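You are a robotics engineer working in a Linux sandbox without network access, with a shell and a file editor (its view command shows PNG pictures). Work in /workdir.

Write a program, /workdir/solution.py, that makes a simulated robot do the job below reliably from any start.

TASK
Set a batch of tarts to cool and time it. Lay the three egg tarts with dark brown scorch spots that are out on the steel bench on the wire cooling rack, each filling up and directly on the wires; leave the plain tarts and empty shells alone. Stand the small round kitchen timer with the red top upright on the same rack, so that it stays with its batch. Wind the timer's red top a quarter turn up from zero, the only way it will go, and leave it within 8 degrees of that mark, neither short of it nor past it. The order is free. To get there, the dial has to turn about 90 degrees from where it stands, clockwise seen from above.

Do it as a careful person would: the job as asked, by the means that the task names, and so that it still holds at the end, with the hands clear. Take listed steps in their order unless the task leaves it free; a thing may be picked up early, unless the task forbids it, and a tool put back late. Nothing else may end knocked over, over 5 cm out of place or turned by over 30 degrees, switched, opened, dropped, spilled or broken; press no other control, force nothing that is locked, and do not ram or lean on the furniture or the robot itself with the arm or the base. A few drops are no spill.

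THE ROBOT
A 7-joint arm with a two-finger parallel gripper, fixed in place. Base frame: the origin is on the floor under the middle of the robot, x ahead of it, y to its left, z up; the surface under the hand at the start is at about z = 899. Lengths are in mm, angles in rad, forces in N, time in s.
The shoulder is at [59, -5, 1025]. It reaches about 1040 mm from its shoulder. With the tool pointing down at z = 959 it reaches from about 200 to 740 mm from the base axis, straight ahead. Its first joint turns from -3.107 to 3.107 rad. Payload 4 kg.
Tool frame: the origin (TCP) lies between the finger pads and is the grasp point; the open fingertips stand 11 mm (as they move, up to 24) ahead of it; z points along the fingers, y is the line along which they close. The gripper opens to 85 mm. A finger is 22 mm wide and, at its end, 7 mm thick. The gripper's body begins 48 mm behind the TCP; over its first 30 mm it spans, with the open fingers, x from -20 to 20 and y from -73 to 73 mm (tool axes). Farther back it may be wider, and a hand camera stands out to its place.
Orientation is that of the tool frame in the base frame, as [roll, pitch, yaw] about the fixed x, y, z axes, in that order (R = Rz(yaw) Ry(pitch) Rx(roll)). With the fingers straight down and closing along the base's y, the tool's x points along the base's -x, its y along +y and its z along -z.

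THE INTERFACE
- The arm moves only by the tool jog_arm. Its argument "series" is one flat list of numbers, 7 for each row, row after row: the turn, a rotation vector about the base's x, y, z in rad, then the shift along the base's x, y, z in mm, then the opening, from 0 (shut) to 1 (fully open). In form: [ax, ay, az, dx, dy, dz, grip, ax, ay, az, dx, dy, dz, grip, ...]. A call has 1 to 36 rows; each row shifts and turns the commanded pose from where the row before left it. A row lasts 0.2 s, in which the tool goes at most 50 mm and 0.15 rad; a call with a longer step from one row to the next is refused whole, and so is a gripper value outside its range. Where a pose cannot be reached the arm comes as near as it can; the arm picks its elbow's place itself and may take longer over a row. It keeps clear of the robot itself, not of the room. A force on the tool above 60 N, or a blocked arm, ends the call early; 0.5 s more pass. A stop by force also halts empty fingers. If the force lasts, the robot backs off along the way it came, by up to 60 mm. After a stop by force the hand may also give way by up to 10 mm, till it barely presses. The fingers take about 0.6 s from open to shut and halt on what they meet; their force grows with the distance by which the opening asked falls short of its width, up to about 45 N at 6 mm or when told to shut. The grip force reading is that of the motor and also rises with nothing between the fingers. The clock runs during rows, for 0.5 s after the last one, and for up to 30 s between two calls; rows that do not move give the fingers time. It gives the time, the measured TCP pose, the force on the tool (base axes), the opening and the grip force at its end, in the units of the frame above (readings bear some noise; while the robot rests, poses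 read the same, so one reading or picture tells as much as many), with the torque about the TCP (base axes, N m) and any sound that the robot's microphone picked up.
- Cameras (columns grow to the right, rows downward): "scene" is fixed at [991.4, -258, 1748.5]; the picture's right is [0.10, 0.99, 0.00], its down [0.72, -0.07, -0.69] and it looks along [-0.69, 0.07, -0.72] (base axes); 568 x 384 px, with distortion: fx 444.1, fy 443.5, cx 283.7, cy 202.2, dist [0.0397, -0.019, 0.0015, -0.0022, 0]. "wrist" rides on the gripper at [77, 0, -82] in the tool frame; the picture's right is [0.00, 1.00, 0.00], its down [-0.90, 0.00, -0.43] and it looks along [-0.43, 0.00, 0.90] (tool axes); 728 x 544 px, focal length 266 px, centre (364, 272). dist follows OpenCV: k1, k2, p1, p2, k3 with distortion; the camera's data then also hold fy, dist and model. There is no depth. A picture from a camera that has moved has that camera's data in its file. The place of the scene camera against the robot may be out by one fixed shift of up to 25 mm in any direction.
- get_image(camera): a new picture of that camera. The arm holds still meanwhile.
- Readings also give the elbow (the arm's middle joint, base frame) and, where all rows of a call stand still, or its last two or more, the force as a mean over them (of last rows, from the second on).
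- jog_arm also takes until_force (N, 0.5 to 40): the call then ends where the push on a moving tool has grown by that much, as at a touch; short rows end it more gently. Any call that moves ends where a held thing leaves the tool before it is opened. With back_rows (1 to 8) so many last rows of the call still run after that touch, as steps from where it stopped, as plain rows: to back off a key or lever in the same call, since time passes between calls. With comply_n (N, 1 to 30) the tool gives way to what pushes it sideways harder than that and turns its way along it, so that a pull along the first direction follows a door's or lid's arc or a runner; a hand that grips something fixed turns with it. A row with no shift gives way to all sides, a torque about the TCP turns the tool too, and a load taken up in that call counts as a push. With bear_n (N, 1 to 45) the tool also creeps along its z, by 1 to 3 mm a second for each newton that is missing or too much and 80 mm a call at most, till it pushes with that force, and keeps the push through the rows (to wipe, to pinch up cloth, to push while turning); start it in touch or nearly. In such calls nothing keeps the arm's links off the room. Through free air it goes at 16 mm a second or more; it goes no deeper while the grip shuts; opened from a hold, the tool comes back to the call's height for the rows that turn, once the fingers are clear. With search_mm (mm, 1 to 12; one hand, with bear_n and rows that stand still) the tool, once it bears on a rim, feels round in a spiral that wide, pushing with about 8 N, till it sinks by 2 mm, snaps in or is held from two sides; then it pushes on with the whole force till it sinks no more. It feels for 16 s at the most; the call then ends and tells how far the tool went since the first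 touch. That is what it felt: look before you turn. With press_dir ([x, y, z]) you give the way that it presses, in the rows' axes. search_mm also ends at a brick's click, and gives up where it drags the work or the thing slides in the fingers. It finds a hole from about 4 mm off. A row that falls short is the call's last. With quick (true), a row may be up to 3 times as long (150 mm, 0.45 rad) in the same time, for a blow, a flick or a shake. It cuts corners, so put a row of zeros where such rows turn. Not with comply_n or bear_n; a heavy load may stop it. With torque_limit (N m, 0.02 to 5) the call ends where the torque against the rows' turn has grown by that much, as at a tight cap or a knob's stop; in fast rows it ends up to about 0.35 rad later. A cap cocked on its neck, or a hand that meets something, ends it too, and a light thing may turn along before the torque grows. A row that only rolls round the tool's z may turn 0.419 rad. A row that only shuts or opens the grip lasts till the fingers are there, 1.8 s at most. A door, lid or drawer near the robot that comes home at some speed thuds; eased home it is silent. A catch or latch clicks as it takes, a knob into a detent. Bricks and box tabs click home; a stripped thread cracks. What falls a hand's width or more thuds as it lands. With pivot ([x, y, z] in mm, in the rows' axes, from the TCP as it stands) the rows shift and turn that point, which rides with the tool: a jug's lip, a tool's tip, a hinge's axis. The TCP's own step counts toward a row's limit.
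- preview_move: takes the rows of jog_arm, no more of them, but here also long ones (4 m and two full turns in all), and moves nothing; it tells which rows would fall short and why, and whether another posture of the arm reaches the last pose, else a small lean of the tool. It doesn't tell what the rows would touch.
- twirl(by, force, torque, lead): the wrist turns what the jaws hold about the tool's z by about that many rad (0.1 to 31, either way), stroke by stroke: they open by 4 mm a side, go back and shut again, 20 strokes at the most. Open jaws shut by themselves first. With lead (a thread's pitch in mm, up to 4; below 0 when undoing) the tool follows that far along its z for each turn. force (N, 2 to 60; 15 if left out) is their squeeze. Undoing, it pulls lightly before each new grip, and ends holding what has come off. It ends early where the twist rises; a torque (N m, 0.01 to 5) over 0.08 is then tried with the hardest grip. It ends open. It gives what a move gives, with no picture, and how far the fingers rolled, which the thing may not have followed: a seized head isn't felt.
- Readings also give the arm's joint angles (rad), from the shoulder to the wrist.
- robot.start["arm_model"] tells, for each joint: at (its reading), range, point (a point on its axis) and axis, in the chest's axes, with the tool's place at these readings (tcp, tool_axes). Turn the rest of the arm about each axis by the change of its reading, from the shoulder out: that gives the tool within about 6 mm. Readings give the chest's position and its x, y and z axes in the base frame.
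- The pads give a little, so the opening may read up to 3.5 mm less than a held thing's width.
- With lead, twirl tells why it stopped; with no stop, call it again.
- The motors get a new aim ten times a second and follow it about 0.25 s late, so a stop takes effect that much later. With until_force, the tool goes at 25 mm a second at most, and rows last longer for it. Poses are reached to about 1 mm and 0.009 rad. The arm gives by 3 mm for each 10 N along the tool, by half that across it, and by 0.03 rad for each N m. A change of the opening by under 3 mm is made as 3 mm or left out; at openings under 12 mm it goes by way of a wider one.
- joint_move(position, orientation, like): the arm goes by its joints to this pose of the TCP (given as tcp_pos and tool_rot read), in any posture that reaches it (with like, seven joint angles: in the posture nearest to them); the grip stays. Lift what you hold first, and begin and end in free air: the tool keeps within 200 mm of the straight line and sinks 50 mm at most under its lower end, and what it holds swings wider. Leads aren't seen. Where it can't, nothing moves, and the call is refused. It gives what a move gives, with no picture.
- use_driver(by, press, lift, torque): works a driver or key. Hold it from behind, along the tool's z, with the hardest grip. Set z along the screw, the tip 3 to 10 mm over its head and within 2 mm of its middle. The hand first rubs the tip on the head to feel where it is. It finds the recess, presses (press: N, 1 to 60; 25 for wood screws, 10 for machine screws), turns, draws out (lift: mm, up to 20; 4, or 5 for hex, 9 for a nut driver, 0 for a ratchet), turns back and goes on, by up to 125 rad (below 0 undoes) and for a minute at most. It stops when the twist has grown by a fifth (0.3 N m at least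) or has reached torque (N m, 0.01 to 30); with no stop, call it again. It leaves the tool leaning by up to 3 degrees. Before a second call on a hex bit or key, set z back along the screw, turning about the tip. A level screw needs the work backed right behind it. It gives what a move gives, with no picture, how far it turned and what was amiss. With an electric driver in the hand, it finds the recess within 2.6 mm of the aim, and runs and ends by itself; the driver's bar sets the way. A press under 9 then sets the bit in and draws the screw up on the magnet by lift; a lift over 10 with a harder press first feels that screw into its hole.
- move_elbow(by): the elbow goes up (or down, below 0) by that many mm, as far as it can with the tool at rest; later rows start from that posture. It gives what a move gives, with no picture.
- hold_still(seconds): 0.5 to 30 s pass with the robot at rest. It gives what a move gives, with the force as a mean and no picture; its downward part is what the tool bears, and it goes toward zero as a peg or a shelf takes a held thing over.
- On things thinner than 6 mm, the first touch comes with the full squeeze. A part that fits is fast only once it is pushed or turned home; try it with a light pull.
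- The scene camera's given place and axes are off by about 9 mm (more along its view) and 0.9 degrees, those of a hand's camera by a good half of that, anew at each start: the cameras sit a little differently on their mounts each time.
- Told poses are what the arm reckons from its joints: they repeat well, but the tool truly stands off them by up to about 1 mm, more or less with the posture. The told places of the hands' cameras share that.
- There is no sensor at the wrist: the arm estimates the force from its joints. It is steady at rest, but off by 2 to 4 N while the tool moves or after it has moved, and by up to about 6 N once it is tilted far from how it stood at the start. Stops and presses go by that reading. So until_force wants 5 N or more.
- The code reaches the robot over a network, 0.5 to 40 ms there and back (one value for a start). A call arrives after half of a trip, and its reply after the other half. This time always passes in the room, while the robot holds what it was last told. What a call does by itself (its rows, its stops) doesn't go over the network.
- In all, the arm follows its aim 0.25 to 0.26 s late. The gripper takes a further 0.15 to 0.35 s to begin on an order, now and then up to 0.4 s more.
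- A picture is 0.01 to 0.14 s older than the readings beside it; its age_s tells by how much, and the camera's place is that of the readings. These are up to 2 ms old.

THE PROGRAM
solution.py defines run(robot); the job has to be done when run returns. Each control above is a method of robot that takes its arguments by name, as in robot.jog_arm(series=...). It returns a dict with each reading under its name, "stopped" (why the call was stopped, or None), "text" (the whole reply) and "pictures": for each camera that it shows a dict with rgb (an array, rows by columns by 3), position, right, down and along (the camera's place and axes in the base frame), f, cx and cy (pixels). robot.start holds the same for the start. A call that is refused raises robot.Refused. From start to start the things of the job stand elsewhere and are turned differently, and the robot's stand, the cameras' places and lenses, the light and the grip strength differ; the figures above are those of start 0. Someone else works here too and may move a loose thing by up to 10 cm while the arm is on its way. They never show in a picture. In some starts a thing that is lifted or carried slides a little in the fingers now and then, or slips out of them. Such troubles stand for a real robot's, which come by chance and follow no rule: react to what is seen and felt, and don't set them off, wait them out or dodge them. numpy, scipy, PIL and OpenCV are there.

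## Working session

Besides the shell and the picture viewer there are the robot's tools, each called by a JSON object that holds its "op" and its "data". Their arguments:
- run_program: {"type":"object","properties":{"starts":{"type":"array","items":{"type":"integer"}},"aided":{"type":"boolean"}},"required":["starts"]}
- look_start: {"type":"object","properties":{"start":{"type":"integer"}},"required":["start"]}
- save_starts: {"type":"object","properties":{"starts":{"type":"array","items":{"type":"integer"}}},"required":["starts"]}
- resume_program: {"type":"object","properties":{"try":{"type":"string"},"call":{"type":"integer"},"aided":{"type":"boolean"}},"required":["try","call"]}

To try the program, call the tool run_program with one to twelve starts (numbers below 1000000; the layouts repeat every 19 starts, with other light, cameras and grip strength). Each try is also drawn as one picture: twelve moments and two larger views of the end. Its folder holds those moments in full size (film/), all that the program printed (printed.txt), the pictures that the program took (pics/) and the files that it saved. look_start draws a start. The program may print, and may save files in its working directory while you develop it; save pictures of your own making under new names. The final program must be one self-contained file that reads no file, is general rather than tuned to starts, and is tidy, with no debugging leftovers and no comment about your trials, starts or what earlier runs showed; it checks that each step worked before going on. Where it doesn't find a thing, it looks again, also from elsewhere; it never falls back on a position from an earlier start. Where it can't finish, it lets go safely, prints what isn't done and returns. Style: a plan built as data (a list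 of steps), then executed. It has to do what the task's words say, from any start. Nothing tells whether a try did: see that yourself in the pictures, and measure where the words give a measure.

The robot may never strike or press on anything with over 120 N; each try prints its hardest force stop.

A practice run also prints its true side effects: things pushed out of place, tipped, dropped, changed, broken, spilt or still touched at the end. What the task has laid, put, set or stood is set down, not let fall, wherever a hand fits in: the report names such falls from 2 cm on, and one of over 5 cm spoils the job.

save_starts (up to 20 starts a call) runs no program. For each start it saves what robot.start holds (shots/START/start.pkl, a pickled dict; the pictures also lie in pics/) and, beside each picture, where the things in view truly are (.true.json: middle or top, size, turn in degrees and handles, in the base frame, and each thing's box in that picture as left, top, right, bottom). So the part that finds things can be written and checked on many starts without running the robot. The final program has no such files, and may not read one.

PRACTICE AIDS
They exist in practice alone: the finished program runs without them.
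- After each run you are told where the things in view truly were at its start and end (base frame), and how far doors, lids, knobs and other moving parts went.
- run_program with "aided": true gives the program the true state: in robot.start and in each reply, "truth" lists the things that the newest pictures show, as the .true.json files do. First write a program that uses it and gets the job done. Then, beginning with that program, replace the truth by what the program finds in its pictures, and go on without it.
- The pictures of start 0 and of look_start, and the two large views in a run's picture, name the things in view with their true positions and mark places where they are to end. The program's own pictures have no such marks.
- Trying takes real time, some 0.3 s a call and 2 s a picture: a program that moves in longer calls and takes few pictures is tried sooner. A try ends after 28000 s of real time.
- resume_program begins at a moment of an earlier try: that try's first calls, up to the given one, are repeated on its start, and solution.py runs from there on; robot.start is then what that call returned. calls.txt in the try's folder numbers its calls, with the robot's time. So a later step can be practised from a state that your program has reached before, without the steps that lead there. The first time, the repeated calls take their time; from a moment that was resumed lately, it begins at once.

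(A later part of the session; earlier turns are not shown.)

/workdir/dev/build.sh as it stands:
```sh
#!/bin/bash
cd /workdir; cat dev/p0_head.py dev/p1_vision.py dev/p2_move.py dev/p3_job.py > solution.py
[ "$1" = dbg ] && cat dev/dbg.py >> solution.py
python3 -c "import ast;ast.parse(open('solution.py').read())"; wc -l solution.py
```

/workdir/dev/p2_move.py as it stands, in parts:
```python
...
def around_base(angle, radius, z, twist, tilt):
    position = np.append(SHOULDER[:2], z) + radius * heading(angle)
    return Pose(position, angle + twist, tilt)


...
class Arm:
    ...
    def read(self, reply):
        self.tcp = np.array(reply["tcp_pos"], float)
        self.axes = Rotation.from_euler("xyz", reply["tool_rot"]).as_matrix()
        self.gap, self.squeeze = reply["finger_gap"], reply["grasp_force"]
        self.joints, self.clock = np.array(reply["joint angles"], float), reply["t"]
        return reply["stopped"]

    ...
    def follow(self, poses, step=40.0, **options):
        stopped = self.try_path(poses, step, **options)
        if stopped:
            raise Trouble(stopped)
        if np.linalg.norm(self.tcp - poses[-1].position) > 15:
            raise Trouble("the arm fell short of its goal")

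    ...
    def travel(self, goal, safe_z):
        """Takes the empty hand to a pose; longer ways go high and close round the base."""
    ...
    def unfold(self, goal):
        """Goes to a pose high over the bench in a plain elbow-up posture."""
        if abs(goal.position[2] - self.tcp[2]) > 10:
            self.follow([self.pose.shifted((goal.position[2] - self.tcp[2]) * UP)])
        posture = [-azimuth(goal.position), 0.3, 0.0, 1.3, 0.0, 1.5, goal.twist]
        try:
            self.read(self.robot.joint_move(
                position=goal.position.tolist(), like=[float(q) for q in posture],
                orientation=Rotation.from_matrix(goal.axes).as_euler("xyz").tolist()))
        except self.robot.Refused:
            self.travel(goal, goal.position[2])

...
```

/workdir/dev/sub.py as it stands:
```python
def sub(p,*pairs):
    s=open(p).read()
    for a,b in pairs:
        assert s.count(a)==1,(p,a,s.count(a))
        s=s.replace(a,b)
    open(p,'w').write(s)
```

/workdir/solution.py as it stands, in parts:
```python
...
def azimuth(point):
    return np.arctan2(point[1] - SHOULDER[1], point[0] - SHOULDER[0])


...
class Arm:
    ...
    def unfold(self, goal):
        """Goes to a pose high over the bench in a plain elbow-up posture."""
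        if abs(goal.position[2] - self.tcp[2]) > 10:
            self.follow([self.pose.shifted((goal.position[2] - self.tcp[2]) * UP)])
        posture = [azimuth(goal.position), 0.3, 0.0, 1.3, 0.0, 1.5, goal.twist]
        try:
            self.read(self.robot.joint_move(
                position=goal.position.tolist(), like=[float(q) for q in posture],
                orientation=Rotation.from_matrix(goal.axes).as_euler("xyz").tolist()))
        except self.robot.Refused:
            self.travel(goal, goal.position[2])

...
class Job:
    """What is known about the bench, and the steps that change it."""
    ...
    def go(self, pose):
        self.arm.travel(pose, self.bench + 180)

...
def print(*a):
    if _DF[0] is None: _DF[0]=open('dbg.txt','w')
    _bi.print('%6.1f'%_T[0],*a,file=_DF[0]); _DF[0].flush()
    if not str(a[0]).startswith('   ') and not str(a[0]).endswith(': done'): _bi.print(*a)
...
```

```bash
cd /workdir && python3 - <<'E'
import sys; sys.path.insert(0,'dev')
from sub import sub
sub('dev/p2_move.py',("posture = [-azimuth(goal.position)","posture = [azimuth(goal.position)"))
E
dev/build.sh dbg; cat >> solution.py <<'E'

def _run(robot):
    job=Job(robot); arm=job.arm
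    def show(s): print(s, arm.joints.round(2).tolist(), arm.tcp, arm.clock)
    arm.unfold(around_base(-0.3,450,1200,0.0,0.0)); show('plain')
    for sg in (1,-1):
        g=around_base(-0.3,620,1300,0.0,1.13); arm.follow([g]); show('stretched')
        arm.read(robot.joint_move(position=g.position.tolist(),like=[-0.3,.3,0,1.3,sg*3.0,-0.4,-sg*3.0],orientation=Rotation.from_matrix(g.axes).as_euler("xyz").tolist())); show('flipped')
        try:
            arm.travel(around_base(-0.3,550,1150,0.0,0.3),1100); show('moved')
        except Trouble as t: print(t); show('x')
        job.go(around_base(-0.5,450,1150,0.5,0.0)); show('after go')
E
cat dev/p1_vision.py
```

```text
1210 solution.py

# ---------------------------------------------------------------------------------------------
# Seeing
# ---------------------------------------------------------------------------------------------

class View:
    """A wrist picture with the pose of the camera and of the hand."""

    def __init__(self, picture, tcp, axes, gap, mount_shift):
        self.rgb = picture["rgb"].astype(np.float32)
        self.grey = self.rgb.mean(axis=2)
        self.f, self.centre = picture["f"], np.array([picture["cx"], picture["cy"]]) - 0.5
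        self.axes = np.column_stack([picture["right"], picture["down"], picture["along"]])
        self.told_origin = np.asarray(picture["position"], float)
        self.tcp, self.tool, self.gap = tcp, axes, gap
        self.set_mount(mount_shift)

    def set_mount(self, shift):
        """Applies the camera's offset from its told place and works out what the hand hides."""
        self.origin = self.told_origin + self.axes @ shift
        free = np.ones(self.grey.shape, np.uint8)
        for box in hand_boxes(self.gap):
            corners = self.project(box_points(box) @ self.tool.T + self.tcp)
            cv2.fillConvexPoly(free, cv2.convexHull(corners.round().astype(np.int32)), 0)
        self.free = cv2.erode(free, np.ones((5, 5), np.uint8), borderValue=0).astype(np.float32)
        self.colour = self._balanced()

    def _balanced(self):
        """The picture with its colour cast taken out, judged by the greyish pixels."""
        top, low = self.rgb.max(axis=2), self.rgb.min(axis=2)
        greyish = (self.free > 0) & (low > 0.65 * top) & (low > 50) & (top < 245)
        if greyish.sum() < 1000:
            return self.rgb
        cast = np.median(self.rgb[greyish] / self.grey[greyish][:, None], axis=0)
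        fade = np.clip((255 - low) / 25, 0, 1)[..., None]      # burnt-out pixels have no cast
        return self.rgb / (1 + (cast - 1) * fade)

    def project(self, points):
        local = (points - self.origin) @ self.axes
        return self.centre + self.f * local[..., :2] / np.maximum(local[..., 2:], 1.0)

    def at(self, image, points):
        """Values of an image of this view at points of the room."""
        return sample(image, self.project(points))


def sample(image, pixels):
    grid = pixels.astype(np.float32).reshape(-1, pixels.shape[-2], 2)
    values = cv2.remap(image, grid, None, cv2.INTER_LINEAR, borderValue=0)
    return values.reshape(pixels.shape[:-1] + image.shape[2:])


def level_grid(centre, half, step, z):
    """A square of level points; the first index runs along x, the second along y."""
    ticks = np.arange(-half, half + step / 2, step)
    x, y = np.meshgrid(centre[0] + ticks, centre[1] + ticks, indexing="ij")
    return np.stack([x, y, np.full_like(x, z)], axis=-1)


def calibrate_mount(views):
    """Finds the camera's shift (camera axes) that lays the pad outline on the open fingers."""
    view = views[0]
    points, outward = [], []
    for (start, end, out), side in itertools.product(PAD_EDGES, (-1, 1)):
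        points.append(np.linspace(start, end, 8) * [1, side, 1])
        outward.append(np.tile(out, (8, 1)) * [1, side, 1])
    origin = np.mean([v.tool.T @ (v.told_origin - v.tcp) for v in views], axis=0)
    axes = np.mean([v.tool.T @ v.axes for v in views], axis=0)
    points, outward = (np.vstack(points) - origin) @ axes, np.vstack(outward) @ axes
    mean = np.mean([v.grey for v in views], axis=0)
    mean = (mean / np.median(mean)).astype(np.float32)

    def contrast(shifts, image, width):
        def pixels(local):
            return view.centre + view.f * local[..., :2] / local[..., 2:]
        local = points - shifts[:, None]
        inner, outer = (sample(image, pixels(local + s * width * outward)) for s in (-1, 1))
        return np.sqrt(np.maximum(outer - inner, 0) + 0.02).mean(axis=1)

    shifts = box_points(((-18, -18, -36), (18, 18, 36)), (25, 25, 37))
    soft = cv2.GaussianBlur(mean, (0, 0), 1.5)
    shift = shifts[np.argmax(contrast(shifts, soft, 1.2))]
    sharp = cv2.GaussianBlur(mean, (0, 0), 0.7)
    for reach in (3.0, 1.0, 0.3):
        shifts = shift + box_points(((-reach,) * 3, (reach,) * 3), (13, 13, 13))
        shift = shifts[np.argmax(contrast(shifts, sharp, 0.4))]
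    return shift


def colour_mask(view, kind, level=PLAIN):
    """Pixels with the golden colour of a tart, or the red of the timer's top, from a level of saturation on."""
    r, g, b = cv2.split(cv2.GaussianBlur(view.colour, (0, 0), 0.8))
    hue = (g - b) / np.maximum(r - b, 1)
    if kind is TIMER:
        return ((r - g > np.maximum(level * (r + 10), 25)) & (hue < 0.33)).astype(np.float32)
    return ((r - b > np.maximum(level * (r + 10), 18)) & (hue > 0.3) & (hue < 1.15)).astype(np.float32)


def round_patches(view, kind, floor):
    """Rough feet of the round patches in a picture that have the colour and size of a kind."""
    step = 3.0
    grid = level_grid(view.origin, 660, step, floor + kind.face)
    free = view.at(view.free, grid)
    radius = np.linalg.norm(level_grid((0, 0), 60, step, 0), axis=-1) / kind.radius
    disc, ring = radius < 0.85, (radius > 1.15) & (radius < 1.45)

    def share(image, zone):
        return cv2.filter2D(image, -1, (zone / zone.sum()).astype(np.float32))

    masks = [view.at(colour_mask(view, kind, level) * view.free, grid) for level in (PALE, STRONG)]
    score = np.max([share(m, disc) - share(m, ring) / np.maximum(share(free, ring), 0.3) for m in masks], axis=0)
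    score[share(free, radius < 1.0) < 0.85] = 0
    score = cv2.GaussianBlur(score, (0, 0), 1.5)
    peaks = (score > 0.5) & (score == ndimage.maximum_filter(score, 17))
    return [point - kind.face * UP for point in grid[peaks]]


def fit_outline(view, kind, foot, height_doubt):
    """Fits a thing's shape to its outline. Returns its foot and the share of outline that fits."""
    r, g, b = cv2.split(view.colour)
    chroma = cv2.GaussianBlur(r - (g if kind is TIMER else b), (0, 0), 0.7)
    shape = kind.shape()
    normals = np.array([heading(angle)[:2] for angle in np.linspace(0, 2 * np.pi, 60, endpoint=False)])
    expected, foot = foot[2], np.array(foot, float)
    for window in (10.0, 6.0, 4.0, 3.0):
        rim = shape[np.argmax(view.project(shape + foot) @ normals.T, axis=0)] + foot
        pixels = view.project(rim)
        scale = view.f / ((rim - view.origin) @ view.axes[:, 2]).mean()
        offsets = np.linspace(-1, 1, 41) * max(window * scale, 2.5)
        line = pixels[:, None] + offsets[:, None] * normals[:, None]
        drop = sample(chroma, line - 0.7 * normals[:, None]) - sample(chroma, line + 0.7 * normals[:, None])
        edge = offsets[np.argmax(drop * np.hanning(61)[10:-10], axis=1)] / scale
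        seen = (sample(view.free, line).min(axis=1) > 0.5) & (drop.max(axis=1) > 5)
        if seen.sum() < 12:
            return foot, 0.0
        slopes = np.stack([((view.project(rim + d) - pixels) * normals).sum(axis=1) for d in np.eye(3)], 1) / scale
        change = np.zeros(3)
        for _ in range(6):
            weight = seen / (1 + ((edge - slopes @ change) / (0.25 * window)) ** 2)
            pull = np.array([1e-3, 1e-3, 4.0 / height_doubt ** 2])
            change = np.linalg.solve(slopes.T * weight @ slopes + np.diag(pull),
                                     slopes.T @ (weight * edge) + pull * (expected - foot[2]) * UP)
        foot += change
    return foot, float(np.mean(seen & (np.abs(edge - slopes @ change) < 2.0)))


def scorched_share(view, foot):
    """The share of a tart's top that is far darker and browner than the rest of it."""
    grid = level_grid(foot, 30, 1.0, foot[2] + TART.face)
    inside = (flat_distance(grid, foot) < 29) & (view.at(view.free, grid) > 0.5)
    if inside.sum() < 500:
        return 0.0
    r, g, b = view.at(view.colour, grid)[inside].T
    return float(np.mean((g < 0.55 * np.median(g)) & (g / (r + 1) < 0.8 * np.median(g / (r + 1)))))


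def find_tipped_tart(views, around, support):
    """The middle of a tart that lies on its side near a point, and the way its filling faces; or None."""
    masks = [colour_mask(view, TART) * view.free for view in views]
    shape = TART.shape()[::6] - TART.height / 2 * UP

    def middle(x, lean):
        return np.array([x[0], x[1], support(x) + (TIPPED_MIDDLE if lean else TART.height / 2)])

    def mismatch(x, lean):
        points = Rotation.from_rotvec(lean * heading(x[2] / 30 + np.pi / 2)).apply(shape) + middle(x, lean)
        shared, joint = 0.0, 1.0
        for view, mask in zip(views, masks):
            hull = cv2.convexHull((16 * view.project(points)).astype(np.int32))
            inside = cv2.fillConvexPoly(np.zeros(mask.shape, np.uint8), hull, 1, shift=4)
            near = cv2.polylines(inside.copy(), [hull], True, 1, 24, shift=4)
            shared += mask[inside > 0].sum()
            joint += view.free[inside > 0].sum() + mask[near > inside].sum()
        return 1 - shared / joint

    def fit(guess, lean):
        options = {"initial_simplex": guess + np.vstack([np.zeros(3), 5 * np.eye(3)]), "maxfev": 50}
        return optimize.minimize(mismatch, guess, (lean,), method="Nelder-Mead", options=options)

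    grid = level_grid(around, 170, 3.0, support(around) + TIPPED_MIDDLE + 5)
    golden = cv2.GaussianBlur(np.mean([v.at(m, grid) for v, m in zip(views, masks)], axis=0), (0, 0), 5)
    patches = grid[(golden > 0.3) & (golden == ndimage.maximum_filter(golden, 21))]
    for patch in sorted(patches, key=lambda point: flat_distance(point, around))[:4]:
        guesses = [np.append((patch - 9 * heading(yaw))[:2], 30 * yaw) for yaw in np.arange(16) * np.pi / 8]
        guesses.sort(key=lambda guess: mismatch(guess, TIPPED_LEAN))
        tipped = min((fit(guess, TIPPED_LEAN) for guess in guesses[:3]), key=lambda result: result.fun)
        standing = fit(patch * [1, 1, 0], 0.0)
        if tipped.fun < min(0.3, 0.8 * standing.fun):
            return middle(tipped.x, TIPPED_LEAN), tipped.x[2] / 30
    return None


@dataclass
class Rack:
    """Middle of the rack's top, and the direction across it that leads away from the robot."""
    centre: np.ndarray
    yaw: float

    def point(self, along, across):
        return self.centre + along * heading(self.yaw + np.pi / 2) + across * heading(self.yaw)

    def margin(self, points):
        """How far points lie inside the rack's frame."""
        axes = np.column_stack([heading(self.yaw + np.pi / 2), heading(self.yaw)])
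        return (RACK_HALF - np.abs((points - self.centre) @ axes)).min(axis=-1)


def sharp_cells(view, grid):
    """The cells of a level grid that a picture shows, and shows finely enough to tell wires."""
    rays = grid - view.origin
    cell_per_pixel = np.abs(rays @ view.axes[:, 2]) ** 1.5 / np.sqrt(np.abs(rays[..., 2])) / view.f
    return (view.at(view.free, grid) > 0.99) & (cell_per_pixel < 2.3)


def wire_evidence(views, grid):
    """Per cell of a 2 mm grid: above 0 where there is fine texture, below 0 where it is smooth."""
    total, count = np.zeros(grid.shape[:2], np.float32), np.zeros(grid.shape[:2], np.float32)
    for view in views:
        grey = view.at(cv2.GaussianBlur(view.grey, (0, 0), 0.6), grid)
        local = cv2.GaussianBlur(grey, (0, 0), 1.8)
        detail = cv2.GaussianBlur(np.abs(grey - local) / (local + 30), (0, 0), 1.8)
        coloured = view.at(colour_mask(view, TART) + colour_mask(view, TIMER), grid) > 0.2
        seen = ndimage.minimum_filter(sharp_cells(view, grid) & ~coloured, 7) & (local < 250)
        total += seen * np.clip(np.log((detail + 1e-4) / 0.016), -1, 1)
        count += seen
    return total / np.maximum(count, 1)


def find_rack(views, around, half, known=None):
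    """The rack's pose where a frame of its size holds the most wire texture, or None.

    A pose that is known already is kept unless the pictures clearly speak against it."""
    grid = level_grid(around, half, 2.0, around[2])
    evidence = wire_evidence(views, grid)
    coarse = cv2.blur(evidence, (3, 3))[::3, ::3]
    middle = (len(coarse) - 1) / 2

    def worth(rack):
        return float((evidence * np.clip(rack.margin(grid) / 2 + 0.5, 0, 1)).sum()) / RACK_HALF.prod()

    best, found = -np.inf, None
    for yaw in np.radians(np.arange(0, 180, 2.0)):
        turn = np.array([[np.cos(yaw), -np.sin(yaw)], [np.sin(yaw), np.cos(yaw)]])
        turned = ndimage.affine_transform(coarse, turn, middle - turn @ [middle, middle], order=1)
        score = ndimage.uniform_filter(turned, (RACK_HALF[::-1] / 3).round().astype(int), mode="constant")
        cell = np.unravel_index(np.argmax(score), score.shape)
        if score[cell] > best:
            offset = 6.0 * turn @ (np.array(cell) - middle)
            best, found = score[cell], Rack(around + np.append(offset, 0), yaw)
    found.yaw += np.pi * (np.cos(found.yaw - azimuth(found.centre)) < 0)

    def nudged(x):
        return Rack(found.centre + [x[0], x[1], 0], wrap(found.yaw + x[2] / 200))

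    start = np.vstack([np.zeros(3), 5 * np.eye(3)])
    found = nudged(optimize.minimize(lambda x: -worth(nudged(x)), start[0], method="Nelder-Mead",
                                     options={"initial_simplex": start, "xatol": 0.5, "maxfev": 80}).x)
    if known is not None and worth(found) < worth(known) + 0.04:
        return known
    return found if worth(found) > 0.15 else None


def rack_has_moved(view, rack):
    """Whether a close view shows bare bench inside the rack's frame, or wires outside it."""
    grid = level_grid(rack.centre, 290, 2.0, rack.centre[2])
    evidence, margin = wire_evidence([view], grid), rack.margin(grid)
    bare = 4.0 * np.sum((evidence < 0) & (margin > 12))
    stray = 4.0 * np.sum((evidence > 0) & (margin < -12) & (margin > -45))
    return bare > 1800 or stray > 4000


def bench_direction(views, rack):
    """The direction from the bench's front to its back, from the straight edges in view."""
    grid = level_grid(rack.centre, 700, 2.5, rack.centre[2])
    votes = np.zeros(90)
    for view in views:
        grey = cv2.GaussianBlur(view.at(view.grey, grid), (0, 0), 1.5)
        gx, gy = np.gradient(grey)
        use = ndimage.minimum_filter(sharp_cells(view, grid), 11) & (rack.margin(grid) < -15)
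        use &= (flat_distance(grid, SHOULDER) > 300) & (np.hypot(gx, gy) > 2.5)
        votes += np.bincount(np.degrees(np.arctan2(gy, gx)[use]).round().astype(int) % 90, minlength=90)
    angle = np.radians(np.argmax(ndimage.gaussian_filter1d(votes, 1.5, mode="wrap")))
    return rack.yaw + wrap(4 * (angle - rack.yaw)) / 4


def clutter_points(view, around, floor):
    """Places near a point where something coloured lies: tongs, a board, a brush, food."""
    grid = level_grid(around, 120, 4.0, floor + 18)
    mask = (colour_mask(view, TART, STRONG) + colour_mask(view, TIMER)) * view.free
    return grid[view.at(mask, grid) > 0.5]


def unwrap_side(view, foot):
    """The timer's side as a strip (height by bearing), and how squarely each bearing is seen."""
    bearing, height = np.meshgrid(np.radians(BEARINGS), SIDE_HEIGHTS)
    points = foot + np.stack([30.8 * np.cos(bearing), 30.8 * np.sin(bearing), height], axis=-1)
    facing = np.cos(bearing[0] - np.arctan2(*(view.origin - foot)[1::-1]))
    weight = np.maximum(facing - 0.62, 0) * (view.at(view.free, points).min(axis=0) > 0.5)
    return view.at(view.colour, points), weight


def read_side(views, feet):
    """The pattern of the timer's scale and its weights, by bearing from the red index line.

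    Also gives the bearing of that line in degrees. None if the line is not in the pictures."""
    pattern, redness, weights = 0.0, 0.0, 1e-6
    for view, foot in zip(views, feet):
        strip, weight = unwrap_side(view, foot)
        band = strip[SIDE_HEIGHTS > 35].mean(axis=2)
        shade = ndimage.gaussian_filter1d(band, 14, axis=1, mode="wrap")
        pattern = pattern + weight ** 2 * np.clip((band - shade) / (shade + 10), -0.5, 0.2)
        r, g, b = strip[SIDE_HEIGHTS < 31].mean(axis=0).T
        red = (r - g - 0.5 * np.abs(g - b)) / (r + g + 30)
        redness = redness + weight ** 2 * (red - ndimage.median_filter(red, 61, mode="wrap"))
        weights = weights + weight ** 2
    redness = ndimage.gaussian_filter1d(redness / weights * (weights > 0.002), 3, mode="wrap")
    index = int(np.argmax(redness))
    if redness[index] < 0.04:
        return None
    return np.roll(pattern / weights, -index, axis=1), np.roll(np.sqrt(weights), -index), BEARINGS[index]


def dial_turn(before, after):
    """Degrees by which the scale has gone clockwise past the index line, and how well it matches."""
    turns, matches = np.arange(-20, 360), []
    for turn in turns:
        pattern, weight = np.roll(before[0], -turn, axis=1), np.roll(before[1], -turn) * after[1]
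        power = np.sqrt((weight * pattern ** 2).sum() * (weight * after[0] ** 2).sum())
        matches.append((weight * pattern * after[0]).sum() / (power + 1e-9))
    return turns[np.argmax(matches)] * BEARINGS[1], max(matches)
```

{"op": "run_program", "data": {"starts": [0], "aided": true}}

```text
start 0: the program ran to its end; ended at 69 s after 16 calls; force stops 0; side effects: none; picture: runs/033_start0/film.png
truly, at the start (base frame, mm): portuguese egg tart middle [16.0, -590.0, 914.0], turned -137.0 degrees; cooling rack top [338.0, -349.0, 917.0], turned -131.0 degrees; portuguese egg tart middle [194.0, -639.0, 914.0], turned -14.0 degrees; portuguese egg tart middle [650.0, 78.0, 914.0], turned -155.0 degrees; kitchen timer middle [615.0, -99.0, 916.0], turned -155.0 degrees; dial middle [615.0, -99.0, 946.0], turned to 0.0 degrees (shut 0.0, open 355.0); cooling rack middle [338.0, -349.0, 908.0], turned -131.0 degrees; pastry brush middle [507.0, -466.0, 906.0], turned -131.0 degrees; fork-crimped curry puff middle [721.0, -335.0, 931.0], turned -131.0 degrees; floured pastry board middle [719.0, -336.0, 910.0], turned -131.0 degrees; egg wash bowl middle [622.0, -509.0, 922.0], turned -131.0 degrees; pastry tool drawer middle [613.0, -144.0, 756.0], slid to 0.0 (shut 0.0, open 350.0)
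truly, at the end (base frame, mm): portuguese egg tart middle [16.0, -590.0, 914.0], turned -137.0 degrees; cooling rack top [338.0, -349.0, 917.0], turned -131.0 degrees; portuguese egg tart middle [194.0, -639.0, 914.0], turned -14.0 degrees; portuguese egg tart middle [650.0, 78.0, 914.0], turned -155.0 degrees; kitchen timer middle [615.0, -99.0, 916.0], turned -155.0 degrees; dial middle [615.0, -99.0, 946.0], turned to 0.0 degrees (shut 0.0, open 355.0); cooling rack middle [338.0, -349.0, 908.0], turned -131.0 degrees; fork-crimped curry puff middle [721.0, -335.0, 931.0], turned -131.0 degrees; pastry brush middle [507.0, -466.0, 906.0], turned -131.0 degrees; floured pastry board middle [719.0, -336.0, 910.0], turned -131.0 degrees; egg wash bowl middle [622.0, -509.0, 922.0], turned -131.0 degrees
truly, parts that move: dial turns from 0 (shut) to 355 (open) degrees: 0 at the start, 0 to 0 on the way, 0 at the end; pastry tool drawer slides from 0 (shut) to 350 (open) mm: 0 at the start, 0 to 0 on the way, 0 at the end; mini oven timer dial turns from 0 (shut) to 270 (open) degrees: 0 at the start, 0 to 0 on the way, 0 at the end
plain [-0.18, 0.36, 0.23, 0.92, -0.09, 1.87, 0.06] [ 489.5 -133.6 1200.2] 9.6
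stretched [-0.12, 0.06, 0.2, 1.55, -0.05, 0.4, 0.05] [ 653.2 -182.5 1300.4] 11.9
flipped [-0.09, 0.06, 0.24, 1.56, 3.05, -0.4, -3.05] [ 651.7 -184.4 1300. ] 21.5
moved [0.06, 0.37, 0.58, 1.16, 2.88, -1.37, -2.96] [ 585.2 -162.7 1150.3] 23.9
after go [-0.5, 0.34, 0.0, 1.12, 0.0, 1.69, 0.51] [ 454.8 -217.1 1148.7] 39.0
stretched [-0.34, 0.06, -0.04, 1.55, 0.01, 0.4, -0.01] [ 652.1 -182.7 1300.5] 41.5
flipped [-0.57, 0.07, -0.31, 1.54, -3.02, -0.4, 3.02] [ 652.8 -181.8 1300. ] 51.1
moved [-0.8, 0.49, -0.93, 1.11, -2.66, -1.43, 2.84] [ 585.4 -162.8 1150. ] 53.5
after go [-1.06, 0.51, -1.08, 1.09, 0.45, 1.77, 0.14] [ 455.3 -216.2 1149.4] 69.0
J |q3| 1.29 |q5| 3.05 q6 -1.43..1.92 |q7| 3.05 q4 1.57
```

```bash
cd /workdir && dev/build.sh dbg
```

```text
1210 solution.py
```

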